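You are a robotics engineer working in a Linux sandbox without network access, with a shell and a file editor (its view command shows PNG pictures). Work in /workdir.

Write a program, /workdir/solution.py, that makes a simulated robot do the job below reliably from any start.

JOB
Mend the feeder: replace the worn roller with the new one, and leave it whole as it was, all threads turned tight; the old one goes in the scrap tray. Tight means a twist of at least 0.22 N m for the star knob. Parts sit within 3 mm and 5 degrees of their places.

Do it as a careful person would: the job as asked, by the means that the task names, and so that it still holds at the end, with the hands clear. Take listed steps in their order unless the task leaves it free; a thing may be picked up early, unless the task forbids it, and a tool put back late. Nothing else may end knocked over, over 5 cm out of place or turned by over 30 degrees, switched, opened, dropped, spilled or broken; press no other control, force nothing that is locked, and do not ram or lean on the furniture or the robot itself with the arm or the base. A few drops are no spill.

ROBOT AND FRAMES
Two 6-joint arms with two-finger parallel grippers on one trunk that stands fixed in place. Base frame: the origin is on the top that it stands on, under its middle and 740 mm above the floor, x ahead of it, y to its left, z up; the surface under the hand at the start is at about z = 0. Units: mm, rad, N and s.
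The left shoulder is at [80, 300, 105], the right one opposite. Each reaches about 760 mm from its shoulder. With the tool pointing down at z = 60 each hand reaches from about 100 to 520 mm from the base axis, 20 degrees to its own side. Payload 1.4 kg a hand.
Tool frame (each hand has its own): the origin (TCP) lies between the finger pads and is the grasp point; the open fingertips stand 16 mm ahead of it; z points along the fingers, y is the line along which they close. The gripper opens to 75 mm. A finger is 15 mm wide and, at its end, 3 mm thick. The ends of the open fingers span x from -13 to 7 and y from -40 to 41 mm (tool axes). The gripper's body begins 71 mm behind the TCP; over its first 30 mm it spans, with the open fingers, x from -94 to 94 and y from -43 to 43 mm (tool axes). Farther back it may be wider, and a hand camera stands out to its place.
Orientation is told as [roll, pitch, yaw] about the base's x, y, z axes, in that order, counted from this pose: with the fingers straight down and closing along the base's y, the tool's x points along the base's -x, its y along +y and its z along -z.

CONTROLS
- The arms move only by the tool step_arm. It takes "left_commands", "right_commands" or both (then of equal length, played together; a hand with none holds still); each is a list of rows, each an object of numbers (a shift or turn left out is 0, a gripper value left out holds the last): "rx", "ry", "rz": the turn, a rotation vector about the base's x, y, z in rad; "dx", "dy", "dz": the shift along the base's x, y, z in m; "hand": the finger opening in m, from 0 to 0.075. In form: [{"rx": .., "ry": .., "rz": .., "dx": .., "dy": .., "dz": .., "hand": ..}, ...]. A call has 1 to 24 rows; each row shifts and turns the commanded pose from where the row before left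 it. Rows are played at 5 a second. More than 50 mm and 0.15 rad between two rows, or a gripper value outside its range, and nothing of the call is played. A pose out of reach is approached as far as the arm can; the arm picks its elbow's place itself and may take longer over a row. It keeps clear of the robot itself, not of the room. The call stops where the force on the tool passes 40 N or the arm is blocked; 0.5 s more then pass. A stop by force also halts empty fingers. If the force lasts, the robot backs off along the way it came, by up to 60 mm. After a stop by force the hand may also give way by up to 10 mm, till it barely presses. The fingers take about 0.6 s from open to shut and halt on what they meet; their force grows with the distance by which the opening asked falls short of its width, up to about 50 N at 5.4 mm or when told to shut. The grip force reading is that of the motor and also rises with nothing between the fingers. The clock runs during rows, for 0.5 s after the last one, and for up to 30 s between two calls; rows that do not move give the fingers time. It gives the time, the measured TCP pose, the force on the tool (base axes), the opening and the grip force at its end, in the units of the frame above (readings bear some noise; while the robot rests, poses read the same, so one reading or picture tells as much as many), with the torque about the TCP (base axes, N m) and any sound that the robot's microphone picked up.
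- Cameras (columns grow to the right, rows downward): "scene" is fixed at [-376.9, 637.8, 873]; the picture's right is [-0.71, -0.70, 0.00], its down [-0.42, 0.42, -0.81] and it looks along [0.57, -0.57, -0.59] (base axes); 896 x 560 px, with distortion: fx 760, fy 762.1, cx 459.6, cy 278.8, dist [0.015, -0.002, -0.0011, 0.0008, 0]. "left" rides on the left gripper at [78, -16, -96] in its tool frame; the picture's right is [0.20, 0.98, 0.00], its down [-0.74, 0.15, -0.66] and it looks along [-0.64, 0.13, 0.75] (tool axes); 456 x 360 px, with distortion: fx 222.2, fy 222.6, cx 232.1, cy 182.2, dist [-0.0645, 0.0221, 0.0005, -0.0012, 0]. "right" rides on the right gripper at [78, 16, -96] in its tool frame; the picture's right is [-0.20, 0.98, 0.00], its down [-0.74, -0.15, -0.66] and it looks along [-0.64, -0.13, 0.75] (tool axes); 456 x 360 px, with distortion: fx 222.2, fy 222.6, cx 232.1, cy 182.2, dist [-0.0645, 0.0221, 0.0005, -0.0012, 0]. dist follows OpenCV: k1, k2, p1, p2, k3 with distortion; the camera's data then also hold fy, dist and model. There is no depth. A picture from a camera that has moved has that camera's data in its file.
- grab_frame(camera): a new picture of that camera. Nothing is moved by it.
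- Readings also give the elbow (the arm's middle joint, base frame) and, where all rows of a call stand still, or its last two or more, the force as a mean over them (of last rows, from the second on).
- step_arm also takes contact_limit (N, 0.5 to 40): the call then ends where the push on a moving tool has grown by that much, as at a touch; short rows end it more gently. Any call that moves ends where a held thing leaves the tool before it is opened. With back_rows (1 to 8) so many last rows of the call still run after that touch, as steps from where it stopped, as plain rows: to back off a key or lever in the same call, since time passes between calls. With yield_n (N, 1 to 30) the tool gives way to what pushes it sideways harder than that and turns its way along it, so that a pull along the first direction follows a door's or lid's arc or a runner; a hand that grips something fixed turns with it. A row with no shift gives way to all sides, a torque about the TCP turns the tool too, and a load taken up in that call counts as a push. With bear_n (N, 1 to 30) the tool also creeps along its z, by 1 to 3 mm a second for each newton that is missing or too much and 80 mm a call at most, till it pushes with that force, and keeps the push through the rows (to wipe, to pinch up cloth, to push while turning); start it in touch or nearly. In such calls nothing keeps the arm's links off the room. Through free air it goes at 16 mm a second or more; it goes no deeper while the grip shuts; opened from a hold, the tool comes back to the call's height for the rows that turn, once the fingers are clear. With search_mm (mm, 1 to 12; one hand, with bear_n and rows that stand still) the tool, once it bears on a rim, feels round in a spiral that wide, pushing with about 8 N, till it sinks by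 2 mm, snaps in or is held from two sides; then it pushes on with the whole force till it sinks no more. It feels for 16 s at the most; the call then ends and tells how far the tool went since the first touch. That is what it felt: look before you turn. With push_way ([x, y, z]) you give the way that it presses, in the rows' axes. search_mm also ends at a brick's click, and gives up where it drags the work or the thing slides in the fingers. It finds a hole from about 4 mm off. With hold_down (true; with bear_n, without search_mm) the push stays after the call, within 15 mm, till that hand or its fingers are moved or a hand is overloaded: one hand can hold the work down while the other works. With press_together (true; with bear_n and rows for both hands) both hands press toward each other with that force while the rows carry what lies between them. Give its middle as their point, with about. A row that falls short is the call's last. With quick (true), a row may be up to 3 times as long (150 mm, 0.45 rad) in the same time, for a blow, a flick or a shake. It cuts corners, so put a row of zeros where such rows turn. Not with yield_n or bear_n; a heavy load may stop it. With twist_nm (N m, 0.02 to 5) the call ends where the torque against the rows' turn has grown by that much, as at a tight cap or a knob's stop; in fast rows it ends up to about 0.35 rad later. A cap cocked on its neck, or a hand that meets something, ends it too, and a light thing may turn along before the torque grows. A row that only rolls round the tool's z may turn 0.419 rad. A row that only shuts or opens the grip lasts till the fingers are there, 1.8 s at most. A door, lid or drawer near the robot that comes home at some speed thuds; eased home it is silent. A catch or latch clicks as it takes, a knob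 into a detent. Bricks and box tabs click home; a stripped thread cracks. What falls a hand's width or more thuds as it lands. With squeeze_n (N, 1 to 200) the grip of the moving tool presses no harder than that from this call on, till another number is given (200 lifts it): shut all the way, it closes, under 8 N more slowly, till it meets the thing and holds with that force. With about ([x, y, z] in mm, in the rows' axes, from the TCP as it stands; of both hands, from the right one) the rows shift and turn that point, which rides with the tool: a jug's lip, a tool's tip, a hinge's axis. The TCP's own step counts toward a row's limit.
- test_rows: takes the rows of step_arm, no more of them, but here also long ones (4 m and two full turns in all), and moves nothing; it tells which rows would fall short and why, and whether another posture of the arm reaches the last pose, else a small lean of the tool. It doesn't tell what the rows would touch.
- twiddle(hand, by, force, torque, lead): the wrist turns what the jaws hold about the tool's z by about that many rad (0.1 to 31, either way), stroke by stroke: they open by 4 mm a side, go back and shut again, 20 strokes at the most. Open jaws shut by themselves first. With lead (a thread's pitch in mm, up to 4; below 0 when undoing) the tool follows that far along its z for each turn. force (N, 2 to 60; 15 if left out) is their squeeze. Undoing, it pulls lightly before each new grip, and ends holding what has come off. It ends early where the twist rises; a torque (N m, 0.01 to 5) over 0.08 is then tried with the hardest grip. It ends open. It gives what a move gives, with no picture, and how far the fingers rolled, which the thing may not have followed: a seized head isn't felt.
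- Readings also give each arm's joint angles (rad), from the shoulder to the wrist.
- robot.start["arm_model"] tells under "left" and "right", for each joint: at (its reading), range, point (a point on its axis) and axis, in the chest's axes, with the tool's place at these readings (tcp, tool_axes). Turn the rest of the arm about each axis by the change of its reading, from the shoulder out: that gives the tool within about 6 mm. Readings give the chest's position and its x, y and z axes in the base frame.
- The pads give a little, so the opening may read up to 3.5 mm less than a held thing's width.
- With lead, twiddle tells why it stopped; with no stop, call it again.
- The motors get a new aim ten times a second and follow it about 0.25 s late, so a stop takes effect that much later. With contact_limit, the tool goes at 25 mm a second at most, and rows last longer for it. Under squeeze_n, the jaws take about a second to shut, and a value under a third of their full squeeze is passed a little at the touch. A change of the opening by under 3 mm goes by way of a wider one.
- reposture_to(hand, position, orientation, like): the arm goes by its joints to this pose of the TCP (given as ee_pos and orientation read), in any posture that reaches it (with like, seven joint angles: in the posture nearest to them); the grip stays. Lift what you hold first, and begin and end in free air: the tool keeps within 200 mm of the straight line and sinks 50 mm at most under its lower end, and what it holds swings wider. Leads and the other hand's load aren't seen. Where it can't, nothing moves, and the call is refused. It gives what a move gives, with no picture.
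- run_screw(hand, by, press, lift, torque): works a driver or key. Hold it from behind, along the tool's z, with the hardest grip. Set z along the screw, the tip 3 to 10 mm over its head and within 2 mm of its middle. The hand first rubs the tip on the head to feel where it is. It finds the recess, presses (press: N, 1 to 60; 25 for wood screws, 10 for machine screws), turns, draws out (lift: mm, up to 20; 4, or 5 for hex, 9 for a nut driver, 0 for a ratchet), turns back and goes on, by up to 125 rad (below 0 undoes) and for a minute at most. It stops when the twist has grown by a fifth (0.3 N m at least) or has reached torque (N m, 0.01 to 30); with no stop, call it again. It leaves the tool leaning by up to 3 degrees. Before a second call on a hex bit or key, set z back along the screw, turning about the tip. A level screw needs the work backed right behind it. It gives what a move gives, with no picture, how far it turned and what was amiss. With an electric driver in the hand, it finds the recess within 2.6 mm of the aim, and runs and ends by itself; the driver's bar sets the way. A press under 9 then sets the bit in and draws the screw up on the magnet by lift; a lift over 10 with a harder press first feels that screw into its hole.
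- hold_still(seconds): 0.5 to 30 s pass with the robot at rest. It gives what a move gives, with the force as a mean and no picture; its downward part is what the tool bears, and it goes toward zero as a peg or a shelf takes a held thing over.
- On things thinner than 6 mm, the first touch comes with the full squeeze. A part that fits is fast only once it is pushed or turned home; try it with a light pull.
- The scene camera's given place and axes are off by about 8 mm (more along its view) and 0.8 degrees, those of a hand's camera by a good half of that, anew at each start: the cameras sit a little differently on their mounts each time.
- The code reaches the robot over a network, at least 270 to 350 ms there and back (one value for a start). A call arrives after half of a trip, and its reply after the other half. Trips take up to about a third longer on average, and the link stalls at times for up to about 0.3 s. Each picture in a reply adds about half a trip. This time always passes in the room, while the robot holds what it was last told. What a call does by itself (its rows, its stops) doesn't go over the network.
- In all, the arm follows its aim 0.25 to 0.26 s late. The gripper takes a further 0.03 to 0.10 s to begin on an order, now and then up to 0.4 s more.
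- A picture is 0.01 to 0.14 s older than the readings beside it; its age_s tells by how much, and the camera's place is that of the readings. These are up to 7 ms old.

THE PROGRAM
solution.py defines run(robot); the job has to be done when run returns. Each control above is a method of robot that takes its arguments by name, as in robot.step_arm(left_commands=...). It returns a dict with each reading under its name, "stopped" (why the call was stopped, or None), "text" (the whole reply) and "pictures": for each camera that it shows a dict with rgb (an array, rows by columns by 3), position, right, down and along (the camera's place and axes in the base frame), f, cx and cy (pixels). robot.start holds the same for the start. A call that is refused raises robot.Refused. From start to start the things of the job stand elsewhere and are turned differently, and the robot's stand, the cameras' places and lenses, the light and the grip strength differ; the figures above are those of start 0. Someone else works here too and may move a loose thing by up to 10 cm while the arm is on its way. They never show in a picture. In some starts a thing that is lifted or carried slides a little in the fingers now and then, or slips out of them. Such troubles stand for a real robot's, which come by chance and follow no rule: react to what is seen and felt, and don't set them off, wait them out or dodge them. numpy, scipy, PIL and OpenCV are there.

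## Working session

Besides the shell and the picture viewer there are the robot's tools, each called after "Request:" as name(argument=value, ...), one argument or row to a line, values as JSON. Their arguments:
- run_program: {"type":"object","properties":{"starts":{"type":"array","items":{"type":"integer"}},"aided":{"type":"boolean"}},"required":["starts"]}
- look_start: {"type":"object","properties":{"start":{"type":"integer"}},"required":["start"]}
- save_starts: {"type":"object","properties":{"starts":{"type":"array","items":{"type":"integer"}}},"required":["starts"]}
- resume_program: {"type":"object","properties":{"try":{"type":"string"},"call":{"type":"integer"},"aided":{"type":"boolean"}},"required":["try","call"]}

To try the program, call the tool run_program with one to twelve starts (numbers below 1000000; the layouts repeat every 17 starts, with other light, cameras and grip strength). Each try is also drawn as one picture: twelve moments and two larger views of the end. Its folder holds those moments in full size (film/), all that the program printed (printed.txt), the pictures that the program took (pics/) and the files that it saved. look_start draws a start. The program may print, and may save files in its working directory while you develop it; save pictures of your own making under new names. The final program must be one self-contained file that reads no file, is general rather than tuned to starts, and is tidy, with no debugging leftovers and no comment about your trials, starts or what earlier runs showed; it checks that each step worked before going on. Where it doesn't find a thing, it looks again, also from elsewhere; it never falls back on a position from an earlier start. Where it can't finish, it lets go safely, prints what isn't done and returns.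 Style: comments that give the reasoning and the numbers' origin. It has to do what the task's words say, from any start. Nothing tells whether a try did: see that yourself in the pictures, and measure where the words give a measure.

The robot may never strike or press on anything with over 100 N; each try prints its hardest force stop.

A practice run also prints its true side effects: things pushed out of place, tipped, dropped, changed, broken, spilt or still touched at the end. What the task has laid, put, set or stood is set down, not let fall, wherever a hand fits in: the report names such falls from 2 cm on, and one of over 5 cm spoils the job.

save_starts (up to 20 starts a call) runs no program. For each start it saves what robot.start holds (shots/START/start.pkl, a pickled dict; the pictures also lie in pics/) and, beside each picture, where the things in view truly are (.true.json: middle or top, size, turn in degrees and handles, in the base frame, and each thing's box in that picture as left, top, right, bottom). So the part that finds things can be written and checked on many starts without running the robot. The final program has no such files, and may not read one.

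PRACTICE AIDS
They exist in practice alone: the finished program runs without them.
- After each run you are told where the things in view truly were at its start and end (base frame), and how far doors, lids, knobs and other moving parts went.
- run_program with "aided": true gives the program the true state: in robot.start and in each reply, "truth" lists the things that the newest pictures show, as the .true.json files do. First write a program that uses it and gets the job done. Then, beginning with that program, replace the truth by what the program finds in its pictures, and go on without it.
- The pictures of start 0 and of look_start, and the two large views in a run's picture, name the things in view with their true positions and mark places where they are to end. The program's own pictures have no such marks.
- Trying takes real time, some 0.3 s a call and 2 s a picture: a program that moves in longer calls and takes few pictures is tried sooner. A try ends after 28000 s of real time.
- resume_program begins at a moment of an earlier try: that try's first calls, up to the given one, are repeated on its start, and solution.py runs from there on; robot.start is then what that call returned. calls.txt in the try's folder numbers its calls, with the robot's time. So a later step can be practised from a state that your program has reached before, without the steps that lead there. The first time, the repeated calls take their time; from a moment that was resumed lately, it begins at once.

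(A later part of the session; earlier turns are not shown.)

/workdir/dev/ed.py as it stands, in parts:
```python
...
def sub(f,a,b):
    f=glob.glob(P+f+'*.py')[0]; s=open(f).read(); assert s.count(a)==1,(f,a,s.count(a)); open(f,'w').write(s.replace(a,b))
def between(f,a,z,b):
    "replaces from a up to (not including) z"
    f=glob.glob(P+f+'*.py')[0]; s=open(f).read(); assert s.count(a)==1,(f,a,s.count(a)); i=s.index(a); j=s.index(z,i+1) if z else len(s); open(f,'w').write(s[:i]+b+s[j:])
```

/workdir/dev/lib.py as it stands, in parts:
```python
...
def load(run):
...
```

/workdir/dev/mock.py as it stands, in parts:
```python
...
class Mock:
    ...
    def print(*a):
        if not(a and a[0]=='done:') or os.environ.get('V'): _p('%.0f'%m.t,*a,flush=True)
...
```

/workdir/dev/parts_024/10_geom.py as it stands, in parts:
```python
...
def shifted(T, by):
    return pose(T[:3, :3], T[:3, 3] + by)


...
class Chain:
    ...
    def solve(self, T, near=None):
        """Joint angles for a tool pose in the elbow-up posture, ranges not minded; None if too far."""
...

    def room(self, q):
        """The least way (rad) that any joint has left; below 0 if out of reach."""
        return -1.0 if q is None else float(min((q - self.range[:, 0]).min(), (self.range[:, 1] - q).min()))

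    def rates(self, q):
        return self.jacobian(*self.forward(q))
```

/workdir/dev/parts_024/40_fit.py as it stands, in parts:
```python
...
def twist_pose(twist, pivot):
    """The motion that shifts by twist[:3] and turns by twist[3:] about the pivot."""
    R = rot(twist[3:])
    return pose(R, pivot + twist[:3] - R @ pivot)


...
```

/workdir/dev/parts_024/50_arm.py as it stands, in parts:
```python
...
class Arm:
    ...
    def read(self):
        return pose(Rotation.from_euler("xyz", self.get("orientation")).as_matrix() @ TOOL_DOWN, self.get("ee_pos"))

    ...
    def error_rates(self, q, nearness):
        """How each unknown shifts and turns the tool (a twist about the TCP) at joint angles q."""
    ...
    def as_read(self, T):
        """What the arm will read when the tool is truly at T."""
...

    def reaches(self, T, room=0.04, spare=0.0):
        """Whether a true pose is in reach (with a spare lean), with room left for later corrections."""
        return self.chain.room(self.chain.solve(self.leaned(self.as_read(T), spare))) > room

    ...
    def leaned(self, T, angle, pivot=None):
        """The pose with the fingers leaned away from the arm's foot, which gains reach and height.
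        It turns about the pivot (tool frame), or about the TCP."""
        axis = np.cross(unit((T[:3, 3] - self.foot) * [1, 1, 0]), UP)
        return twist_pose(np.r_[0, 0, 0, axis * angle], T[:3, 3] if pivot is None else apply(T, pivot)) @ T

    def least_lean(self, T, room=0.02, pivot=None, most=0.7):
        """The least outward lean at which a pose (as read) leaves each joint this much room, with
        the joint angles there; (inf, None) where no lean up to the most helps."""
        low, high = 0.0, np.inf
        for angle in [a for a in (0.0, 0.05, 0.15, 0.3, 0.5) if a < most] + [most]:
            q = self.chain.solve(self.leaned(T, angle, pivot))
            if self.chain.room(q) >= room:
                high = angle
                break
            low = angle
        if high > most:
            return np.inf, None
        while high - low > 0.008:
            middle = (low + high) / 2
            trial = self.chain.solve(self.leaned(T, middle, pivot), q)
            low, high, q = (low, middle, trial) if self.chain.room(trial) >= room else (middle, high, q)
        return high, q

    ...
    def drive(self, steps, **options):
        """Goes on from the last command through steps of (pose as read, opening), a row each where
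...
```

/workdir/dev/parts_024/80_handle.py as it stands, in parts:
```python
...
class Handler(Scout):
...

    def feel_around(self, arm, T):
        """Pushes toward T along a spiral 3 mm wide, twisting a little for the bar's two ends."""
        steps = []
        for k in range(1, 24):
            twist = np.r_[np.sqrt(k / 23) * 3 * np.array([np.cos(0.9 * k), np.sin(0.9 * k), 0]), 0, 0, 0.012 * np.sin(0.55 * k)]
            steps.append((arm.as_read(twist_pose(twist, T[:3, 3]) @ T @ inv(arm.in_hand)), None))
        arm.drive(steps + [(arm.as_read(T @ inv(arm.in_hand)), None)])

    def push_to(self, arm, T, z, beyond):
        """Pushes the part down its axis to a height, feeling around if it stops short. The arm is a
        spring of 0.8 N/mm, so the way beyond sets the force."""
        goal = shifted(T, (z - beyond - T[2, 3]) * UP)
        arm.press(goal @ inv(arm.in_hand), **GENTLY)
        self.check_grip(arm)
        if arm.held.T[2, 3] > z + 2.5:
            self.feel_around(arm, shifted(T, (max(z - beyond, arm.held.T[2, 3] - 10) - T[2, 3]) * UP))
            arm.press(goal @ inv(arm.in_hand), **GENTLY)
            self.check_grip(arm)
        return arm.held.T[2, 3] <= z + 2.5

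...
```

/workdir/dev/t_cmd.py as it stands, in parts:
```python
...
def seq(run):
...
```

```bash
cd /workdir; tr() { awk -F'#' -v a=$2 -v b=$3 '{split($2,x," "); if (x[1]>=a && x[1]<=b) print}' runs/$1/trace.txt | cut -c1-170; }; tr 025_start35 190 227; python3 dev/t_cmd.py 025_start35 196 227 | cut -c1-150; echo; tr 025_start34 0 65;  tr 025_start34 185 268
```

```text
451 #190    insert left -> None  
451 #190 done: put on the collar
451 #190   STATE 7 call 190
451 #190    plan bar _ _ None -> (left,<[2.2, -0.0, 21.8] y180 t10>)  
457 #192      look left fixed 0.91/98 moved [ 0.2 -0.   0.5] [ 0.  -0.2 -0.1]
457 #192    track bar _ -> True  
461 #194      look left fixed 0.76/37 moved [-0.4  0.  -0.6] [ 0.1  0.1 -0. ]
466 #198      look left fixed 0.66/38 moved [ 0.1 -0.1  0.2] [-0.1 -0.1  0. ] held 0.99 [ 0.4   0.44  0.55 -0.02  0.15  0.03]
466 #198    take left bar <[2.2, -0.0, 21.8] y180 t10> -> None  1.8s
471 #199    carry left _ -> (_,<[371.9, 49.4, 83.0] y91 t0>)  
471 #200      look left fixed 0.99/154 moved [-0.1  0.5  0.1] [0.  0.1 0.1] held 0.82 [ 0.43  0.26  0.28 -0.01  0.24  0.02]
477 #205      look left fixed 0.98/150 moved [ 0.4  0.6 -0. ] [ 0.1 -0.   0.1] held 0.85 [ 0.5   0.28  0.24 -0.    0.25  0.01]
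482 #210      look left fixed 0.97/150 moved [0.1 0.2 0.1] [0.  0.  0.1] held 0.84 [ 0.43  0.28  0.29 -0.01  0.24  0.01]
487 #215      look left fixed 0.97/150 moved [0.3 0.3 0. ] [0.1 0.  0. ] held 0.85 [ 0.5   0.29  0.28 -0.    0.28  0.03]
492 #220      look left fixed 0.98/148 moved [-1.  -0.5  0.2] [-0.   0.1 -0. ] held 0.82 [ 0.49  0.27  0.26 -0.01  0.31  0.01]
496 #223    line_up left <[371.9, 49.4, 83.0] y91 t0> -> None  1.6s
497 #224    push_to left <[371.9, 49.4, 83.0] y91 t0> 101.50 2 -> True  
499 #225    push_to left <[371.9, 49.4, 83.0] y91 t0> 83.00 6 -> True  
502 #227    insert left -> None  2.0s
502 #227 done: put on the bar
502 #227   STATE 8 call 227
502 #227    winder right knob -> W(right,0.09,90)  
502 #227    plan right knob _ _ _ -> (right,<[-0.9, 0.0, 24.0] y-0 t5>)  
[[-2.583, -1.536, 0.035, -1.536, 0.035, -2.059], [3.019, 2.059, 3.054, 1.536, 3.107, 2.059]]
196 l 1 lead [-11.9  -6.5   6.7  -5.1  -3.1 -11.0] q-qr [ 1.0  0.3 -0.9  0.8  0.3 -0.0] q4 0.881 cmd 0.875 [] 
197 l 2 lead [ -8.0 -24.2 -13.7   4.5  -1.0 -11.2] q-qr [-0.9 -1.9 -0.1  0.7 -0.3 -1.9] q4 0.965 cmd 0.969 ['contact_limit'] 
199 l 14 lead [  0.2 -13.4   1.0  -4.5  11.3   5.6] q-qr [ 0.3 -1.1  0.7 -0.9 -0.0 -0.1] q4 1.447 cmd 1.443 [] 
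201 l 1 lead [  0.1 -42.6   6.8  -5.8   6.3   7.9] q-qr [ 0.3  1.3 -2.6  1.4  1.5 -0.4] q4 1.395 cmd 1.388 [] 
202 l 1 lead [ -1.8 -39.1  -0.5  -6.0   4.0   3.2] q-qr [-1.5 -0.9  1.1 -0.6  0.3 -0.1] q4 1.405 cmd 1.400 [] 
203 l 1 lead [ -3.9 -19.1   6.1  -7.5   5.0  -3.6] q-qr [ 0.4  0.6  0.4 -0.0 -0.1 -1.6] q4 1.393 cmd 1.385 [] 
204 l 1 lead [ -0.1 -15.8 -19.2   0.5   6.5  -2.1] q-qr [-0.7 -0.7  0.7 -1.3  0.1  0.1] q4 1.396 cmd 1.398 [] 
206 l 1 lead [ -0.4 -13.4 -12.2  -1.3   6.1  -1.2] q-qr [-1.1 -1.1  1.1  0.3 -0.3 -0.4] q4 1.400 cmd 1.398 [] 
207 l 1 lead [ -0.7 -12.6   9.6  -8.8   4.9  -0.2] q-qr [-1.1 -0.2  0.6 -0.8 -1.1 -0.3] q4 1.398 cmd 1.390 [] 
208 l 1 lead [ -1.3 -10.1  -5.2   0.7   3.7   0.0] q-qr [ 0.7  1.2 -1.7  0.4  1.0 -1.0] q4 1.389 cmd 1.389 [] 
209 l 1 lead [ -2.1 -16.1  -1.0  -7.2   3.5   1.8] q-qr [ 0.6 -0.2  0.6 -0.8  0.1  0.6] q4 1.412 cmd 1.406 [] 
211 l 1 lead [ -1.1 -35.9   9.2  -7.2   3.5   2.7] q-qr [ 0.0 -0.6  0.6 -0.3  0.0  0.0] q4 1.391 cmd 1.384 [] 
212 l 1 lead [  0.0 -30.4  -6.1   0.9   3.9   4.4] q-qr [ 0.1  0.4 -1.7 -0.4  0.5  0.9] q4 1.396 cmd 1.397 [] 
213 l 1 lead [  1.4 -13.9  -0.3  -0.9   4.3   4.6] q-qr [-0.6 -2.3  2.6 -1.1  0.4 -0.2] q4 1.398 cmd 1.398 [] 
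214 l 1 lead [ -1.3  -9.7 -15.1  13.8   0.4  -4.4] q-qr [-1.6  1.1 -1.2  0.4  0.4 -1.1] q4 1.377 cmd 1.390 [] 
216 l 1 lead [ -3.1  -5.1 -33.3  15.6  -2.0  -3.8] q-qr [-1.3  3.5 -4.5  3.6  0.3 -1.2] q4 1.405 cmd 1.417 [] 
217 l 1 lead [  0.5  -7.1 -20.5  -1.3   1.6  -1.3] q-qr [-0.8 -0.0 -0.7  1.4 -0.9  0.8] q4 1.407 cmd 1.404 [] 
218 l 1 lead [ -2.4 -22.8 -17.9   8.9   3.5  -0.7] q-qr [-0.5  2.4 -2.9  2.7 -1.6  1.4] q4 1.388 cmd 1.394 [] 
219 l 1 lead [ -5.5  -7.7 -19.9   2.9  -1.5  -3.1] q-qr [ 0.5 -0.4  0.3 -1.3 -0.1  1.3] q4 1.407 cmd 1.411 [] 
221 l 1 lead [ -7.2 -23.8  -5.0   0.9  -2.9  -3.2] q-qr [-0.9  1.2 -2.5  3.1 -1.1 -0.0] q4 1.393 cmd 1.391 [] 
222 l 1 lead [ -7.6 -23.5  -4.1   7.8  -0.3  -7.6] q-qr [-0.4  0.3 -1.0  1.5  0.1 -0.1] q4 1.396 cmd 1.402 [] 
223 l 1 lead [ -6.0 -23.7  -2.4   4.4   7.3   0.6] q-qr [-0.6 -0.1 -0.5  0.1 -0.1  1.3] q4 1.398 cmd 1.402 [] 
224 l 3 lead [ -4.0 -32.8   8.5 -11.7   8.7   2.2] q-qr [-0.1  0.2  0.6 -1.4 -0.3  0.7] q4 1.354 cmd 1.344 ['contact_limit'] 
225 l 5 lead [ -6.0 -16.3  10.8 -13.6   2.3  -3.5] q-qr [ 0.5  0.4 -2.6  2.0 -0.8 -1.1] q4 1.265 cmd 1.249 ['contact_limit'] 
226 l 2 lead [ -4.3 -26.8 -10.9   1.6   8.1   1.3] q-qr [ 1.3  0.8 -3.8  3.4  0.0 -0.5] q4 1.267 cmd 1.265 [] 
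227 l 1 lead [ -6.5 -13.8  -9.7   9.0   3.8  -3.2] q-qr [ 0.2 -0.3 -2.6  1.8  0.8  0.1] q4 1.258 cmd 1.265 [] 

23 #11      look right fixed 0.87/423 moved [-19.    5.3   2.1] [ 0.8 -2.5 -3.8]
28 #13      look right fixed 0.82/309 moved [-1.4 -3.9 -1.1] [0.2 0.3 0. ]
33 #15      look right fixed 0.85/379 moved [-1.7  1.6 -0.8] [-0.2  0.1  0.2]
33 #15    calibrate right -> _  1.6s
33 #16    locate new roller _ 0.28 -> True  
33 #16    search new roller _ -> None  
33 #16    locate scrap tray _ 0.28 -> False  
33 #16    locate scrap tray _ 0.28 -> False  
33 #16    locate scrap tray _ 0.28 -> True  
33 #16    search scrap tray _ -> None  
33 #16   STATE 0 call 16
52 #24      look left fixed 0.92/380 moved [ -9.1 -11.8   4.5] [-3.7 -2.1 -1.7]
56 #26      look left fixed 0.94/448 moved [ 1.5 -2.3  1.5] [-0.4 -0.1 -0.1]
62 #28      look left fixed 0.97/312 moved [ 0.6  0.9 -1.2] [-0.1  0.1 -0.1]
62 #28    calibrate left -> _  1.9s
62 #28    winder left knob -> W(left,0.17,60)  
62 #28    winder left knob -> W(left,0.17,60)  2.0s
66 #30      look left fixed 0.84/234 moved [ 0.2  0.1 -0.9] [-0.2 -0.2  0.1]
68 #32      look left fixed 0.83/218 moved [ 1.2  0.8 -0.3] [-0.1  0.1 -0. ]
68 #32    sight_knob W(left,0.17,60) -> 97.09  
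155 #51    pulls_off -> False  
162 #54    pulls_off -> False  
168 #56    pulls_off -> True  
168 #57      look left fixed 0.91/238 moved [-1.1 -1.  -0.4] [ 0.   0.1 -0. ] held 0.86 [-0.88  0.42  0.08 -0.    0.13 -0.1 ]
171 #58    carry left _ -> (_,<[345.0, 150.0, 0.0] y60 t0>)  
171 #59      look left fixed 0.88/37 moved [-0.4 -1.   0.9] [-0.3  0.1  0.1] held 0.93 [-0.94  0.44  0.1  -0.    0.06 -0.1 ]
180 #65      look left NOT FIXED 0.97/30 moved [0. 0. 0.] [0. 0. 0.]
180 #65    track left knob _ -> True  
180 #65    put left <[345.0, 150.0, 0.0] y60 t0> -> None  
180 #65 done: take off the left knob
180 #65   STATE 1 call 65
180 #65    winder right knob -> W(right,0.09,90)  
450 #185    insert right -> None  
450 #185 done: put on the collar
450 #185   STATE 7 call 185
450 #185    plan bar _ _ None -> (right,<[-2.2, 0.0, 21.8] y-0 t10>)  
453 #187      look right fixed 0.92/342 moved [ 0.5 -0.2  0.5] [-0.  -0.1 -0.2]
453 #187    track bar _ -> True  
457 #189      look right fixed 0.95/228 moved [-0.1  0.2  0.4] [ 0.1 -0.1 -0.1]
464 #194      look right fixed 0.90/238 moved [ 0.4 -0.4 -0.7] [-0.1  0.  -0. ] held 0.99 [ 0.62 -0.41  0.01  0.    0.03  0.32]
464 #194    take right bar <[-2.2, 0.0, 21.8] y-0 t10> -> None  1.7s
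468 #195    carry right _ -> (_,<[371.3, -49.6, 83.0] y90 t0>)  
468 #196      look right fixed 0.97/143 moved [ 0.1 -0.5  0. ] [-0.1 -0.   0. ] held 0.79 [ 0.51 -0.38  0.01  0.    0.03  0.31]
473 #201      look right fixed 0.95/132 moved [-0.2 -0.3  0.2] [-0.  0. -0.] held 0.82 [ 0.5  -0.41  0.04  0.    0.1   0.27]
478 #206      look right fixed 0.99/140 moved [0.1 0.1 0.2] [ 0.  0. -0.] held 0.79 [ 0.51 -0.4   0.03  0.    0.13  0.26]
481 #210      look right fixed 0.97/140 moved [-0.2 -0.1  0. ] [-0. -0.  0.] held 0.87 [ 0.53 -0.4  -0.01  0.    0.17  0.25]
481 #210    line_up right <[371.3, -49.6, 83.0] y90 t0> -> None  
484 #211    push_to right <[371.3, -49.6, 83.0] y90 t0> 101.50 2 -> True  
485 #212    push_to right <[371.3, -49.6, 83.0] y90 t0> 83.00 6 -> True  
488 #214    insert right -> None  
488 #214 done: put on the bar
488 #214   STATE 8 call 214
488 #214    winder right knob -> W(right,0.09,90)  
488 #214    plan right knob _ _ _ -> (right,<[-0.9, 0.0, 24.0] y-0 t5>)  
490 #216      look right fixed 0.69/217 moved [-1.3  0.5 -0.2] [0.  0.  0.2]
490 #216    track right knob _ -> True  
494 #218      look right fixed 0.57/111 moved [ 0.3  0.6 -0.1] [ 0.1 -0.1 -0.1]
502 #224      look right fixed 0.59/149 moved [-0.4  0.1 -0.1] [-0.1 -0.1  0. ] held 0.53 [0.8  0.12 0.55 0.   0.11 0.2 ]
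502 #224    take right right knob <[-0.9, 0.0, 24.0] y-0 t5> -> None  2.8s
507 #225    carry right _ -> (_,<[370.4, -164.6, 97.0] y49 t0>)  
507 #226      look right fixed 0.97/414 moved [0.5 0.9 0.7] [-0.1  0.4  0.1] held 0.73 [ 0.92 -0.25  0.49  0.01  0.1  -0.07]
511 #230      look right fixed 0.95/417 moved [-0.6  0.3  0. ] [-0.1  0.2  0. ] held 0.65 [ 0.77 -0.02  0.53  0.    0.11  0.04]
514 #233      look right fixed 0.97/417 moved [ 0.5 -0.4  0.2] [ 0.   0.  -0.1] held 0.63 [ 0.78  0.26  0.51 -0.    0.17  0.22]
516 #236      look right fixed 0.97/422 moved [ 0.3 -0.6 -0. ] [-0.   0.1 -0.2] held 0.55 [0.76 0.12 0.51 0.   0.1  0.08]
523 #240      look right fixed 0.95/418 moved [ 0.8 -0.6  0.1] [-0.  -0.1 -0.1] held 0.62 [ 0.86 -0.14  0.51  0.    0.1   0.05]
528 #244    line_up right <[370.4, -164.6, 97.0] y49 t0> -> None  3.8s
536 #248    pulls_off -> False  
536 #248    start_thread W(right,0.09,90) -> None  4.2s
614 #262    STOP stopped in row 12 (right hand): the torque grew by the amount asked; the commanded pose is now the measured one
619 #265    wring 0.43 -> True  
621 #268      look right fixed 0.97/501 moved [-0.3  1.  -0.2] [-0.   0.2  0.1]
621 #268    sight_knob W(right,0.09,90) -> 97.84  
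621 #268 done: put on the right knob
621 #268   STATE 9 call 268
621 #268    winder left knob -> W(left,0.17,60)  
621 #268    plan left knob _ _ _ -> (left,<[-0.8, 1.5, 23.9] y-60 t10>)  
```

```bash
cd /workdir; cat dev/mock.py; cat dev/many2.sh dev/ed.py
```

```text
# usage: mock.py layout seed [troubles: m(ove) s(lide) d(rop)] [pitch deg]
import os
os.environ['OMP_NUM_THREADS']=os.environ['OPENBLAS_NUM_THREADS']='1'
exec(open('/workdir/dev/lib.py').read())
cv2.setNumThreads(1)
COL=dict(bench=0,green=-.35,blue=-.5,red=-.4,black=-1.4,alu=.2,steel=-.3,white=.3,worn=-.5,brass=-.3)
def rgb_of(m):
    a,b=np.array(MATERIALS[m][2:4])+[0.2,-0.26]; g=4.95+COL[m]-(a+b)/3
    return np.exp([g+a,g,g+b])-8
def mockfingers(T,w,mir):
    it=[Item('hand',[block([-85,-60,-95],[10,60,-66],'black')],T)]
    for s in (-1,1): it.append(Item('hand',MF[(s,mir)],T@pose(None,[0,s*w/2,0])))
    return it
MF={}
for mir in (0,1):
  for s in (-1,1):
    L=FINGER_LINES[-s if mir else s]*[1,-1 if mir else 1,1]
    MF[(s,mir)]=[Solid([L[1],L[2],L[3],L[4],[6,0,-12.5],[-32,s*1.2,-12.5]],'black'),Solid([L[0],L[1],[6,0,-12.5],[-32,s*1.2,-12.5],L[5],[6,s*2,-60],[-59,s*20,-50]],'black')]
class Obj(Item):
    def __init__(s,name,kind,T): super().__init__(name,kind.solids,T); s.kind=kind; s.turns=None; s.on=None
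class MArm: pass
class Mock:
    class Refused(Exception): pass
    def __init__(s,lay,seed,tr='',pitch=None):
        s.rng=rng=np.random.default_rng(seed*100+lay); s.st=st=pickle.load(open(f'/workdir/shots/{lay}/start.pkl','rb')); s.t=0; s.calls=0; s.pics=0; s.tr=tr; s.said=set(); s.mock_time=0
        f,n,t=LAY[lay]; s.F=F=upright([*f,0]); s.frame=Item('frame',FRAME,F)
        s.objs=[Obj('worn' if i==1 else 'roller',WORN if i==1 else ROLLER,F@q) for i,q in enumerate(ROLLER_SEATS)]+[Obj('collar%d'%i,COLLAR,F@q) for i,q in enumerate(COLLAR_SEATS)]+[Obj('bar',BAR,F@BAR_SEATS[0])]+[Obj('knob%d'%i,KNOB,F@q@upright([0,0,0],rng.uniform(0,1))) for i,q in enumerate(KNOB_SEATS)]
        for o in s.objs:
            o.on=o.T[:2,3].copy()
            if o.kind is KNOB: o.turns=-0.04
        s.objs+=[Obj('new',ROLLER,upright([*n,0])),Obj('tray',TRAY,upright([*t,0],rng.uniform(0,6)))]
        d=rng.uniform(72,170); s.leaf=Item('leaflet',[Solid([[x,y,z] for y in(-210,210) for x,z in((d,0),(d+140,265),(d+190,0))],'white')],F)
        s.feet=Item('feet',[rod(45,0,90,'black',(60,y),sides=12) for y in(-300,300)]+[rod(45,0,45,'steel',(0,0),sides=12)],np.eye(4))
        s.arms={}
        class L: reading=st
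        for h in('left','right'):
            a=MArm(); m=Arm(L,h); a.m=m; a.h=h
            e=rng.normal(size=len(m.SPREAD))*np.array([.003,.03,.03,.05,2,2,1,.01,.01]+[.6]*3+[.003]*3+[.004]*3+[0]*6)
            if pitch is not None: e[1]=np.radians(pitch)
            m.errors=e; a.cmd=m.read(); a.q=m.joints(); a.qf=a.q.copy(); a.read=m.read(); a.true=m.as_true(a.read,a.q); a.w=a.wc=75.; a.held=None; a.force=np.zeros(3); a.mz=0
            a.mount=twist_pose(np.r_[rng.normal(size=3)*2.5,rng.normal(size=3)*.003],m.mount[:3,3])@m.mount; s.arms[h]=a
        g=View(st['pictures']['scene']).given; s.scene=twist_pose(np.r_[rng.normal(size=3)*5,rng.normal(size=3)*.008],g[:3,3])@g
        s.rays={c:unit(View(p).rays(cells(View(p),1)[0])).astype(np.float32) for c,p in st['pictures'].items()}
        s.start=s.reading(); s.start['arm_model']=st['arm_model']; s.start['chest position']=st['chest position']; s.start['pictures']={c:s.picture(c) for c in s.rays}
        s.move_left=2*tr.count('m'); s.drop_at=int(os.environ.get('DROP',rng.integers(1,11))) if 'd' in tr else -1; s.lifts=0
    def say(s,*a):
        k=' '.join(map(str,a[:3]))
        if k not in s.said: s.said.add(k); print('   MOCK t=%.0f'%s.t,*a)
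    def picture(s,c):
        t0=time.time(); p=dict(s.st['pictures'][c]); items=[s.frame,s.leaf,s.feet]+s.objs
        if c=='scene': T=s.scene
        else:
            a=s.arms[c]; T=a.true@a.mount; g=a.read@a.m.mount; p.update(position=g[:3,3],right=g[:3,0],down=g[:3,1],along=g[:3,2])
        for a in s.arms.values(): items=items+mockfingers(a.true,a.w,a.h=='right')
        v=View(p); v.T=T; H,W=v.height,v.width; rays=(s.rays[c]@T[:3,:3].T.astype(np.float32)).reshape(H,W,3); o=T[:3,3]
        depth=np.where(rays[...,2]<-.05,-o[2]/np.minimum(rays[...,2],-.05),1e5); im=np.where((depth<2500)[...,None],rgb_of('bench'),rgb_of('steel')).astype(np.float32)
        for it in items:
            lo=apply(inv(it.T),o); M=inv(T)@it.T
            for so in it.solids:
                L=apply(M,so.points)
                if L[:,2].max()<5: continue
                if L[:,2].min()<5: x0,y0,x1,y1=0,0,W,H
                else:
                    px=L[:,:2]/L[:,2:]*v.K[0,0]+v.K[:2,2]; m=3+0.09*np.abs(px-v.K[:2,2]).max()*(c!='scene')+(c=='scene')*3; x0,y0=np.clip(px.min(0)-m,0,[W,H]).astype(int); x1,y1=np.clip(px.max(0)+m+1,0,[W,H]).astype(int)
                if x1<=x0 or y1<=y0: continue
                d=so.hit(lo,rays[y0:y1,x0:x1].reshape(-1,3)@it.T[:3,:3]).reshape(y1-y0,x1-x0); m=d<depth[y0:y1,x0:x1]
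                depth[y0:y1,x0:x1][m]=d[m]; im[y0:y1,x0:x1][m]=rgb_of(so.material)
        im=cv2.GaussianBlur(im,(0,0),0.7); im+=s.rng.standard_normal(im.shape,dtype=np.float32)*1.5; p['rgb']=np.clip(im,0,255).astype(np.uint8); s.pics+=1; s.mock_time+=time.time()-t0
        return p
    def grab_frame(s,camera): s.t+=0.55; s.calls+=1; return dict(stopped=None,text='',pictures={camera:s.picture(camera)})
    def reading(s,stopped=None,text=''):
        r=dict(t=round(s.t,1),stopped=stopped,text=text)
        for h,a in s.arms.items():
            q=np.zeros(7); q[a.m.chain.used]=a.q
            r.update({h+'_ee_pos':a.read[:3,3].round(1),h+'_orientation':Rotation.from_matrix(a.read[:3,:3]@TOOL_DOWN).as_euler('xyz').round(3),h+'_width':round(a.w,1),h+'_finger_force':min(50,9*max(a.w-a.wc,0)),h+'_joint angles':q.round(3),h+'_contact_force':a.force,h+'_ft_torque':[0,0,a.mz+0.07+s.rng.normal()*.03]})
        return r
    def support(s,o,T):
        "lowest allowed underside height for o at T, and its axis if guided"
        if tilt_of(T)<0.2 and o.kind is not TRAY:
            pins=STUDS if o.kind is KNOB else (0,) if o.kind is BAR else SHAFTS
            for y in pins:
                c=apply(s.F,[0,y,0])[:2]; e=np.linalg.norm(T[:2,3]-c)+(115*abs(wrap(yaw_of(T)-yaw_of(s.F)-np.pi/2,np.pi)) if o.kind is BAR else 0)
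                if e<12 or o.on is not None and np.allclose(o.on,c):
                    top=108 if o.kind in(KNOB,BAR) else 95.5
                    if (o.on is not None or e<1.5 and tilt_of(T)<.05):
                        z=105 if o.kind is KNOB else 83 if o.kind is BAR else max([22]+[p.T[2,3]+p.kind.size[2]-.4*(p.kind is not COLLAR) for p in s.objs if p is not o and p.kind in(ROLLER,WORN,COLLAR) and p.on is not None and np.allclose(p.on,c) and p.T[2,3]<T[2,3]+8])
                        return z,c,top
                    return top,None,top
        tr=s.objs[-1]; z=4 if np.abs(apply(inv(tr.T),T[:3,3])[:2]).max()<65 else 0
        l=apply(inv(s.F),apply(T,o.kind.middle))
        if abs(l[0])<50 and abs(l[1])<145: z=16.3
        return z+T[2,3]-apply(T,o.kind.skin)[:,2].min(),None,0
    def selfhit(s,a,T,q):
        P=apply(T,a.m.skin(a.w)); J=a.m.chain.forward(q)[1]
        def seg(u,v): d=v-u; t=np.clip((P-u)@d/(d@d),0,1); return np.linalg.norm(P-u-t[:,None]*d,axis=1).min()
        return seg(J[1],J[2])<48 or min(seg(np.array([60,y,0.]),np.array([60,y,105.])) for y in(-300,300))<66 or seg(np.zeros(3),105*UP)<62
    def test_rows(s,left_commands=None,right_commands=None):
        a=s.arms['left' if left_commands else 'right']; T=a.cmd; s.t+=.35; s.calls+=1; s.tests=getattr(s,'tests',0)+1; rows=left_commands or right_commands
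        for r in rows: T=pose(rot([r[x] for x in('rx','ry','rz')])@T[:3,:3],T[:3,3]+[1000*r[x] for x in('dx','dy','dz')])
        q=a.m.chain.solve(T)
        return dict(stopped=None,text='left hand would fall short: row %d (row)'%len(rows) if a.m.chain.room(q)<0 or s.selfhit(a,T,q) else 'every row is in reach')
    def settle(s,a):
        m=a.m; q=m.chain.solve(a.cmd,a.q); s.why=''
        if m.chain.room(q)<0: return False
        if a.cmd is not a.read and s.selfhit(a,a.cmd,q): s.why=" would meet the robot's body"; return False
        a.qf=np.clip(a.qf,q-m.PLAY*1.1,q+m.PLAY*1.1); free=m.chain.forward(a.qf)[0]; T=m.as_true(free,a.qf); T0=T.copy(); o=a.held; a.mz=0
        if o is not None:
            P=T@a.rel
            if o.turns is not None:
                d=wrap(yaw_of(P)-yaw_of(o.T)); nt=o.turns+d/2/np.pi; back=0
                if nt<0 and d<=2e-3: a.mz=-nt*360*0.022
                o.turns=nt; a.on_turn=d; o.T=upright([*o.on,97+1.25*max(nt,0)+0.4*(nt>1)],yaw_of(P)); T=shifted(T,o.T[:3,3]-P[:3,3])
                if nt>6.03: o.turns=None; o.free_yaw=0
                if a.mz>0.9: s.say('overtight',o.name,a.mz)
            else:
                z,c,top=s.support(o,P)
                if P[2,3]<z: T=shifted(T,(z-P[2,3])*UP)
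                zz=max(z,P[2,3])
                if c is not None and zz<top: o.on=c; T=shifted(T,np.r_[c-P[:2,3],0]*max(0,1-0.5/max(np.linalg.norm(c-P[:2,3]),1e-6)))
                else: o.on=None
                d=wrap(yaw_of(T@a.rel)-yaw_of(o.T)); o.T=T@a.rel
                if o.kind is KNOB and o.on is not None and zz<=105.05 and d<0:
                    o.free_yaw=getattr(o,'free_yaw',0)+d
                    if o.free_yaw<-.4: o.turns=6.0; o.free_yaw=0
        low=apply(T,np.vstack([MF[(k,a.h=='right')][0].points+[0,k*a.w/2,0] for k in(-1,1)]))[:,2].min()
        if low<0: T=shifted(T,-low*UP); s.say('tips','on','bench',round(low,1))
        if o is not None and o.turns is None: o.T=T@a.rel
        a.true=T; a.force=(T-T0)[:3,3]*.8; a.read=shifted(free,(T-T0)[:3,3]); a.q=m.chain.solve(a.read,a.qf)
        if a.q is None: a.q=a.qf
        return True
    def collide(s,a):
        pts=[('hand',apply(a.true,a.m.skin(a.w)))]
        if a.held is not None and a.held.on is None: pts.append((a.held.name,apply(a.held.T,a.held.kind.skin)))
        if pts[0][1][:,2].min()<-3: s.say('COLLISION','hand','bench',pts[0][1][:,2].min().round(1))
        for nm,P in pts:
            lo,hi=P.min(0),P.max(0)
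            for it in [s.frame,s.leaf,s.feet]+s.objs:
                if it is a.held: continue
                L=None
                for so in it.solids:
                    c=apply(it.T,so.middle)
                    if np.linalg.norm(np.maximum(np.maximum(lo-c,c-hi),0))>so.radius: continue
                    if L is None: L=apply(inv(it.T),P)
                    n=L[np.linalg.norm(L-so.middle,axis=1)<so.radius]
                    if len(n) and (pen:=-(n@so.planes[:,:3].T+so.planes[:,3]).max(1).min())>2.2: s.say('COLLISION',nm,it.name,round(pen,1),a.true[:3,3])
    def fingers(s,a):
        if a.held is not None and a.wc>a.w+1:
            o=a.held; a.held=None; s.release(o)
        if a.held is None:
            if a.wc<a.w:
                for o in s.objs:
                    L=apply(inv(a.true)@o.T,o.kind.skin); c=apply(inv(a.true)@o.T,o.kind.middle)
                    if o.kind is BAR and abs(x:=apply(inv(o.T)@a.true,GRIP_POINT)[0])<130: c=apply(inv(a.true)@o.T,[x,0,7])
                    if abs(c[0])<14 and abs(c[1])<12 and -12<c[2]<28 and np.ptp(L[:,1])>a.wc:
                        w=np.ptp(L[:,1]); 
                        if o.kind is KNOB and tilt_of(o.T)<.2:
                            d=wrap(yaw_of(a.true)-yaw_of(o.T),np.pi/3)
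                            if abs(d)<.2:
                                o.T=o.T@upright([0,0,0],d); w=32.6
                                if o.turns is not None: o.turns+=d/2/np.pi
                        if o.kind is BAR: o.T=o.T@upright([0,0,0],wrap(yaw_of(a.true)-yaw_of(o.T),np.pi)); w=32
                        if np.hypot(c[0],c[1])>3.5 and tilt_of(o.T)<.2 and tilt_of(a.true@pose(TOOL_DOWN))<.1: s.say('grip off',o.name,c)
                        a.held=o; a.rel=shifted(inv(a.true)@o.T,[0,-c[1],0]); a.w=w-.4; a.z0=a.true[2,3]; a.counted=False; return
            a.w=max(a.wc,0)
    def release(s,o,drop=False):
        if o.turns is not None: return
        T=o.T; t=tilt_of(T)
        if o.on is None:
            rests=o.kind.rests+([r@twist_pose(np.r_[0,0,0,np.pi,0,0],o.kind.middle) for r in o.kind.rests[:1]] if o.kind is not KNOB else [])
            r=min(rests,key=lambda r:abs(tilt_of(r)-t)); c=apply(T,o.kind.middle); low=apply(T,o.kind.skin)[:,2].min()
            yaw=yaw_of(T) if tilt_of(r)<.1 else np.arctan2(T[1,2],T[0,2])+np.pi/2
            if drop:
                r=o.kind.rests[s.rng.integers(len(o.kind.rests))]; yaw+=s.rng.normal()*(.2 if o.kind is BAR else 2)
                for k in range(999):
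                    c2=c+np.r_[s.rng.normal(size=2)*(30+k),0]; P=apply(upright(c2*[1,1,0],yaw)@r,o.kind.skin); l=apply(inv(s.F),P)
                    free=all(np.linalg.norm((P-p.T[:3,3])[:,:2],axis=1).min()>p.kind.size[0]*.7+5 for p in s.objs if p is not o and p.on is None) and np.linalg.norm(P[:,None,:2]-[[60,300],[60,-300],[0,0]],axis=2).min()>70
                    if not((l[:,0]>-55)&(abs(l[:,1])<150)).any() and l[:,0].max()<40 and free: break
                    if o.kind is not BAR and abs(l[:,0].mean())<42 and abs(l[:,1].mean())<125 and all(np.linalg.norm(l[:,:2].mean(0)-[0,y])>rr+o.kind.size[0]*.6 for y,rr in((-115,11),(115,11),(-60,25),(0,25),(60,25))): break
                c=c2
            elif low>8: s.say('FALL',o.name,low)
            if o.kind is not KNOB and tilt_of(r)>3: r=o.kind.rests[0]
            T=upright(c*[1,1,0],yaw)@r
        else: T=upright(T[:3,3],yaw_of(T))
        o.T=shifted(T,(s.support(o,T)[0]-T[2,3])*UP)
    def trouble(s,a):
        o=a.held
        if o is not None and o.turns is None and (o.on is None or o.kind is not KNOB) and a.true[2,3]>a.z0+12:
            if not a.counted: a.counted=True; s.lifts+=1
            if s.lifts==s.drop_at and s.rng.random()<(.15 if o.on is None else .06): a.held=None; a.w=a.wc; s.drop_at=-1; s.release(o,True); print('   MOCK drop',o.name,o.T[:3,3],np.degrees(tilt_of(o.T))); return True
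            if 's' in s.tr and o.on is None and s.rng.random()<.012:
                tw=np.r_[s.rng.normal()*2,0,abs(s.rng.normal())*2,0,s.rng.normal()*.06,0]; a.rel=twist_pose(tw,GRIP_POINT)@a.rel; print('   MOCK slide',o.name,tw)
        if os.environ.get('BAR') and s.objs[6].on is None and s.objs[6] is not a.held and a.true[2,3]>100 and not hasattr(s,'bar_set'): x,y,w=map(float,os.environ['BAR'].split(',')); s.objs[6].T=upright([x,y,0],np.radians(w)); s.bar_set=1
        if s.move_left and s.t>60:
            for o in s.objs:
                if o.on is None and all(b.held is not o for b in s.arms.values()) and 90<np.linalg.norm((a.true-o.T)[:2,3])<130 and s.rng.random()<.02 and not(o.name in('tray','worn') and s.objs[1].on is None and s.objs[1] is not a.held):
                    for k in range(99):
                        d=np.r_[s.rng.uniform(-70,70,2),0]; P=apply(o.T,o.kind.skin)+d; l=apply(inv(s.F),P)
                        if not((l[:,0]>-70)&(abs(l[:,1])<165)).any() and l[:,0].max()<40 and all(np.linalg.norm((P[:,None]-apply(p.T,p.kind.skin)[::7])[...,:2],axis=2).min()>25 for p in s.objs if p is not o and p.on is None) and np.linalg.norm(P[:,None,:2]-[[60,300],[60,-300],[0,0]],axis=2).min()>55 and P[:,0].min()>-60 and not(a.held is not None and a.held.kind is BAR): o.T=shifted(o.T,d); s.move_left-=1; print('   MOCK moved',o.name,d); return
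    def step_arm(s,left_commands=None,right_commands=None,quick=False,contact_limit=None,twist_nm=None):
        t0=time.time(); s.calls+=1; s.t+=.85; a=s.arms['left' if left_commands else 'right']; rows=left_commands or right_commands; k=3 if quick else 1; stop=None; text=''
        assert 1<=len(rows)<=24
        f0=np.linalg.norm(a.force); m0=a.mz
        for r in rows:
            d=np.array([r.get(x,0) for x in('dx','dy','dz')])*1000; w=np.array([r.get(x,0) for x in('rx','ry','rz')])
            assert np.linalg.norm(d)<=50*k and np.linalg.norm(w)<=.15*k and 0<=r.get('hand',0)<=.075
            s.t+=max(.2,np.linalg.norm(d)/25 if contact_limit else 0)+(.4 if len(rows)==1 and 'hand' in r else 0)
            if 'hand' in r: a.wc=r['hand']*1000; s.fingers(a)
            a.cmd=pose(rot(w)@a.cmd[:3,:3],a.cmd[:3,3]+d)
            if not s.settle(a): text='out of reach'+s.why; s.say('OUT','of','reach'+s.why,a.cmd[:3,3])
            s.collide(a)
            if s.trouble(a): stop='thing left'
            f=np.linalg.norm(a.force)
            if f>40 or contact_limit and f-f0>contact_limit: stop='force'; print('   MOCK force stop',a.force,a.true[:3,3])
            if twist_nm and a.mz-m0>twist_nm: stop='twist'; a.cmd=pose(rot((a.mz/0.022/57.3)*UP)@a.read[:3,:3],a.read[:3,3]); s.settle(a); break
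            if stop or text: a.cmd=a.read; s.settle(a); break
        s.mock_time+=time.time()-t0
        return s.reading(stop,text)
    def verdict(s):
        o={p.name:p for p in s.objs}; bad=[]
        for n,seat in (('new',ROLLER_SEATS[1]),('collar1',COLLAR_SEATS[1]),('bar',BAR_SEATS[0]),('knob0',KNOB_SEATS[0]),('knob1',KNOB_SEATS[1])):
            if np.linalg.norm((o[n].T-s.F@seat)[:3,3])>2: bad.append(n)
        if o['bar'].T[:3,0]@(s.F@BAR_SEATS[0])[:3,0]<0: bad.append('bar turned')
        if np.abs(apply(inv(o['tray'].T),o['worn'].T[:3,3])[:2]).max()>45: bad.append('worn')
        tq=[round(float(-(o[k].turns or 0)*360*.022),2) for k in('knob0','knob1')]
        return ('FAIL',bad) if bad or min(tq)<.22 else 'OK',tq
if __name__=='__main__':
    A=sys.argv; m=Mock(int(A[1]),int(A[2]),A[3] if len(A)>3 else '',float(A[4]) if len(A)>4 else None); t=time.time()
    if os.environ.get('V'): exec(open('/workdir/dev/spy.py').read())
    _p=print
    def print(*a):
        if not(a and a[0]=='done:') or os.environ.get('V'): _p('%.0f'%m.t,*a,flush=True)
    run(m); _p('RESULT',A[1:],m.verdict(),'tests',getattr(m,'tests',0),'sim %.0f calls %d pics %d cpu %.0f (mock %.0f)'%(m.t,m.calls,m.pics,time.time()-t-m.mock_time,m.mock_time))
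#!/bin/bash
# many2.sh tag "layouts" seed troubles pitch : one core, logs in /tmp/mk/tag_N.txt
for l in $2; do V=1 nice -n 15 python3 /workdir/dev/mock.py $l $3 ${4:-n} $5 > /tmp/mk/$1_$l.txt 2>&1; done
P='/workdir/dev/parts/'
import glob
def sub(f,a,b):
    f=glob.glob(P+f+'*.py')[0]; s=open(f).read(); assert s.count(a)==1,(f,a,s.count(a)); open(f,'w').write(s.replace(a,b))
def between(f,a,z,b):
    "replaces from a up to (not including) z"
    f=glob.glob(P+f+'*.py')[0]; s=open(f).read(); assert s.count(a)==1,(f,a,s.count(a)); i=s.index(a); j=s.index(z,i+1) if z else len(s); open(f,'w').write(s[:i]+b+s[j:])
```

```bash
cd /workdir; cat > dev/t_steer2.py <<'E'
exec(open('/workdir/dev/t_cmd.py').read().split("if __name__")[0])
import os
np.set_printoptions(precision=2,floatmode='fixed')
runs='013_start0 013_start1 013_start3 013_start6 014_start19 014_start21 014_start22 014_start24 015_start25 015_start26 017_start26 017_start28 017_start29 025_start35 025_start39 025_start34'.split()
if not os.path.exists('/tmp/sess.pkl'):
  out=[]
  for run in runs:
    S=[x for x in seq(run) if x['qc'] is not None and x['qr'] is not None]
    cur=[]
    for a,b in zip(S,S[1:]):
        dq=b['qc']-a['qc']; small=a['h']==b['h'] and b['rows']==1 and not b['opt'] and not a['stopped'] and 1e-3<np.abs(dq).max()<0.09
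        if small: cur.append((dq*1000,(b['qr']-a['qr'])*1000,b['ch'].rates(b['qr'])))
        elif cur: out.append((run,first,cur)); cur=[]
        if not small: first=np.sign(dq) if a['h']==b['h'] else np.zeros(6)
  pickle.dump(out,open('/tmp/sess.pkl','wb'))
D=pickle.load(open('/tmp/sess.pkl','rb')); print(len(D),sum(len(d[2]) for d in D))
P0=Arm.PLAY*1000
def ev(mode,P,g=0.5):
    E=[];J=[]
    for run,first,ms in D:
        L=np.zeros(6); hi=np.where(first>0,0,np.where(first<0,2*P,P)); lo=hi-2*P
        for k,(c,got,R) in enumerate(ms):
            pred=L+c-np.clip(L+c,lo,hi); e=got-pred; L1=L+c-got
            if k>0: E.append(R[:3]@e/1000); J.append(e)
            if mode=='A':
                sh=L1-np.clip(L+c,lo,hi); lo=lo+sh; hi=hi+sh
            if mode=='B':
                sh=L1-np.clip(L1,lo,hi); lo=lo+sh; hi=hi+sh
            if mode=='C':
                hi=np.where(got>1.5,hi+g*(L1-hi),hi); lo=np.where(got<-1.5,lo+g*(L1-lo),lo); hi=np.maximum(hi,L1); lo=np.minimum(lo,L1)
            if mode=='D':
                sh=L1-np.clip(L1,lo,hi); hi=np.maximum(hi,L1)+g*np.minimum(sh,0); lo=np.minimum(lo,L1)+g*np.maximum(sh,0)
            L=L1
    E=np.array(E); J=np.array(J); print(mode,P,g,'tcp rms',np.sqrt((E**2).mean(0)),'joint rms',np.sqrt((J**2).mean(0)),len(E))
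for m in 'ABCD':
    for f in (0.7,1,1.3): ev(m,P0*f)
ev('C',P0,1); ev('D',P0,0)
E
python3 dev/t_steer2.py 2>&1 | grep -v Warn
```

```text
319 612
A [ 1.75  5.95  5.25  2.31  2.10  2.31] 0.5 tcp rms [ 0.91  0.63  1.47] joint rms [ 1.71  4.90  5.64  4.48  2.46  2.82] 293
A [ 2.50  8.50  7.50  3.30  3.00  3.30] 0.5 tcp rms [ 0.80  0.62  1.23] joint rms [ 1.77  3.82  5.92  4.80  2.28  2.82] 293
A [  3.25  11.05   9.75   4.29   3.90   4.29] 0.5 tcp rms [ 1.09  0.82  1.57] joint rms [ 2.22  4.67  7.58  5.44  2.50  3.37] 293
B [ 1.75  5.95  5.25  2.31  2.10  2.31] 0.5 tcp rms [ 1.24  0.84  2.00] joint rms [ 2.16  6.63  7.14  4.79  3.09  3.66] 293
B [ 2.50  8.50  7.50  3.30  3.00  3.30] 0.5 tcp rms [ 1.04  0.72  1.53] joint rms [ 1.91  4.63  6.62  4.66  2.75  3.21] 293
B [  3.25  11.05   9.75   4.29   3.90   4.29] 0.5 tcp rms [ 1.02  0.75  1.49] joint rms [ 1.83  4.04  6.78  4.68  2.52  3.01] 293
C [ 1.75  5.95  5.25  2.31  2.10  2.31] 0.5 tcp rms [ 1.13  0.80  1.74] joint rms [ 2.06  4.92  6.80  4.59  2.84  3.49] 293
C [ 2.50  8.50  7.50  3.30  3.00  3.30] 0.5 tcp rms [ 1.05  0.74  1.52] joint rms [ 1.90  4.18  6.59  4.53  2.67  3.18] 293
C [  3.25  11.05   9.75   4.29   3.90   4.29] 0.5 tcp rms [ 1.05  0.78  1.51] joint rms [ 1.88  4.15  6.61  4.52  2.57  3.01] 293
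D [ 1.75  5.95  5.25  2.31  2.10  2.31] 0.5 tcp rms [ 1.10  0.80  1.74] joint rms [ 2.10  5.19  6.95  4.77  2.85  3.52] 293
D [ 2.50  8.50  7.50  3.30  3.00  3.30] 0.5 tcp rms [ 1.02  0.72  1.49] joint rms [ 1.92  4.14  6.79  4.75  2.67  3.24] 293
D [  3.25  11.05   9.75   4.29   3.90   4.29] 0.5 tcp rms [ 1.04  0.78  1.55] joint rms [ 1.91  4.06  7.14  4.83  2.57  3.11] 293
C [ 2.50  8.50  7.50  3.30  3.00  3.30] 1 tcp rms [ 1.13  0.78  1.59] joint rms [ 1.94  4.49  6.67  4.62  2.70  3.23] 293
D [ 2.50  8.50  7.50  3.30  3.00  3.30] 0 tcp rms [ 1.07  0.76  1.62] joint rms [ 2.00  4.11  7.33  5.04  2.76  3.34] 293
```

```bash
cd /workdir; python3 - <<'E'
exec(open('/workdir/dev/ed.py').read())
sub('50','''    def reaches(self, T, room=0.04, spare=0.0):''','''    def room(self, q):
        """The least way (rad) that any joint has left. The controller keeps the readings within their
        ranges; the true angles meet their stops 0.04 beyond, which comes first where a joint reads low."""
        room = self.chain.room(q)
        if 0 < room < 0.2:
            true = q + np.linalg.solve(self.chain.rates(q), self.error_rates(q, 0.0) @ self.errors)
            room = min(room, self.chain.room(true) + 0.025)
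        return room

    def reaches(self, T, room=0.04, spare=0.0):''')
sub('50','return self.chain.room(self.chain.solve(self.leaned(self.as_read(T), spare))) > room','return self.room(self.chain.solve(self.leaned(self.as_read(T), spare))) > room')
sub('50','if self.chain.room(q) >= room:','if self.room(q) >= room:')
sub('50','if self.chain.room(trial) >= room else','if self.room(trial) >= room else')
between('80','    def feel_around','    def push_to','''    def feel_around(self, arm, T):
        """Pushes toward T along a spiral 3 mm wide, twisting a little for the bar's two ends. Friction holds
        the part off its command, so the spiral is shifted by as much as it stands off the axis."""
        centre = shifted(T, np.clip((T - arm.true() @ arm.in_hand)[:3, 3], -3, 3) * [1, 1, 0])
        twists = [np.r_[3 * np.sqrt(k / 23) * rot(0.9 * k * UP)[:, 0], 0.012 * np.sin(0.55 * k) * UP] for k in range(1, 24)]
        poses = [twist_pose(twist, T[:3, 3]) @ centre for twist in twists] + [T]
        arm.drive([(arm.as_read(part_at @ inv(arm.in_hand)), None) for part_at in poses])

''')
E
(nohup sh -c "dev/many2.sh p '14 7 0 2 6 3 16 13' 3 n 5" >/dev/null 2>&1 &); (nohup sh -c "dev/many2.sh p '1 5 10 4 8 11 15 9 12' 3 n 5" >/dev/null 2>&1 &); sleep 480; for l in $(seq 0 16); do grep -E 'MOCK|RESULT|Error|^[0-9]+ [a-z]' /tmp/mk/p_$l.txt 2>/dev/null| grep -v -E 'done:|slide' | tail -8; done
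```

```text
RESULT ['0', '3', 'n', '5'] ('OK', [0.43, 0.43]) tests 0 sim 635 calls 266 pics 67 cpu 28 (mock 16)
RESULT ['1', '3', 'n', '5'] ('OK', [0.32, 0.43]) tests 0 sim 640 calls 266 pics 67 cpu 27 (mock 14)
RESULT ['2', '3', 'n', '5'] ('OK', [0.43, 0.43]) tests 0 sim 606 calls 253 pics 62 cpu 25 (mock 15)
RESULT ['3', '3', 'n', '5'] ('OK', [0.43, 0.32]) tests 6 sim 613 calls 257 pics 62 cpu 28 (mock 16)
RESULT ['4', '3', 'n', '5'] ('OK', [0.43, 0.43]) tests 5 sim 606 calls 256 pics 62 cpu 25 (mock 15)
RESULT ['5', '3', 'n', '5'] ('OK', [0.43, 0.32]) tests 2 sim 657 calls 272 pics 67 cpu 29 (mock 15)
RESULT ['6', '3', 'n', '5'] ('OK', [0.43, 0.43]) tests 3 sim 598 calls 254 pics 62 cpu 25 (mock 14)
RESULT ['7', '3', 'n', '5'] ('OK', [0.43, 0.43]) tests 5 sim 645 calls 274 pics 67 cpu 27 (mock 15)
RESULT ['8', '3', 'n', '5'] ('OK', [0.43, 0.43]) tests 1 sim 608 calls 253 pics 62 cpu 24 (mock 14)
RESULT ['9', '3', 'n', '5'] ('OK', [0.32, 0.43]) tests 6 sim 599 calls 253 pics 62 cpu 27 (mock 15)
RESULT ['10', '3', 'n', '5'] ('OK', [0.43, 0.43]) tests 2 sim 644 calls 271 pics 67 cpu 27 (mock 13)
RESULT ['11', '3', 'n', '5'] ('OK', [0.43, 0.43]) tests 6 sim 594 calls 254 pics 62 cpu 24 (mock 15)
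1    MOCK t=1 COLLISION hand leaflet 20.5 [401.35 291.3  131.99]
238    MOCK t=238 COLLISION bar leaflet 9.3 [338.67 437.83 150.72]
RESULT ['12', '3', 'n', '5'] ('OK', [0.43, 0.43]) tests 4 sim 608 calls 257 pics 62 cpu 23 (mock 14)
1    MOCK t=1 COLLISION hand knob1 2.8 [395.84 303.19 137.65]
RESULT ['13', '3', 'n', '5'] ('OK', [0.44, 0.32]) tests 3 sim 600 calls 253 pics 62 cpu 22 (mock 13)
RESULT ['14', '3', 'n', '5'] ('OK', [0.43, 0.43]) tests 0 sim 655 calls 268 pics 67 cpu 32 (mock 16)
RESULT ['15', '3', 'n', '5'] ('OK', [0.43, 0.43]) tests 1 sim 602 calls 253 pics 62 cpu 25 (mock 14)
RESULT ['16', '3', 'n', '5'] ('OK', [0.43, 0.43]) tests 3 sim 599 calls 254 pics 62 cpu 24 (mock 14)
```

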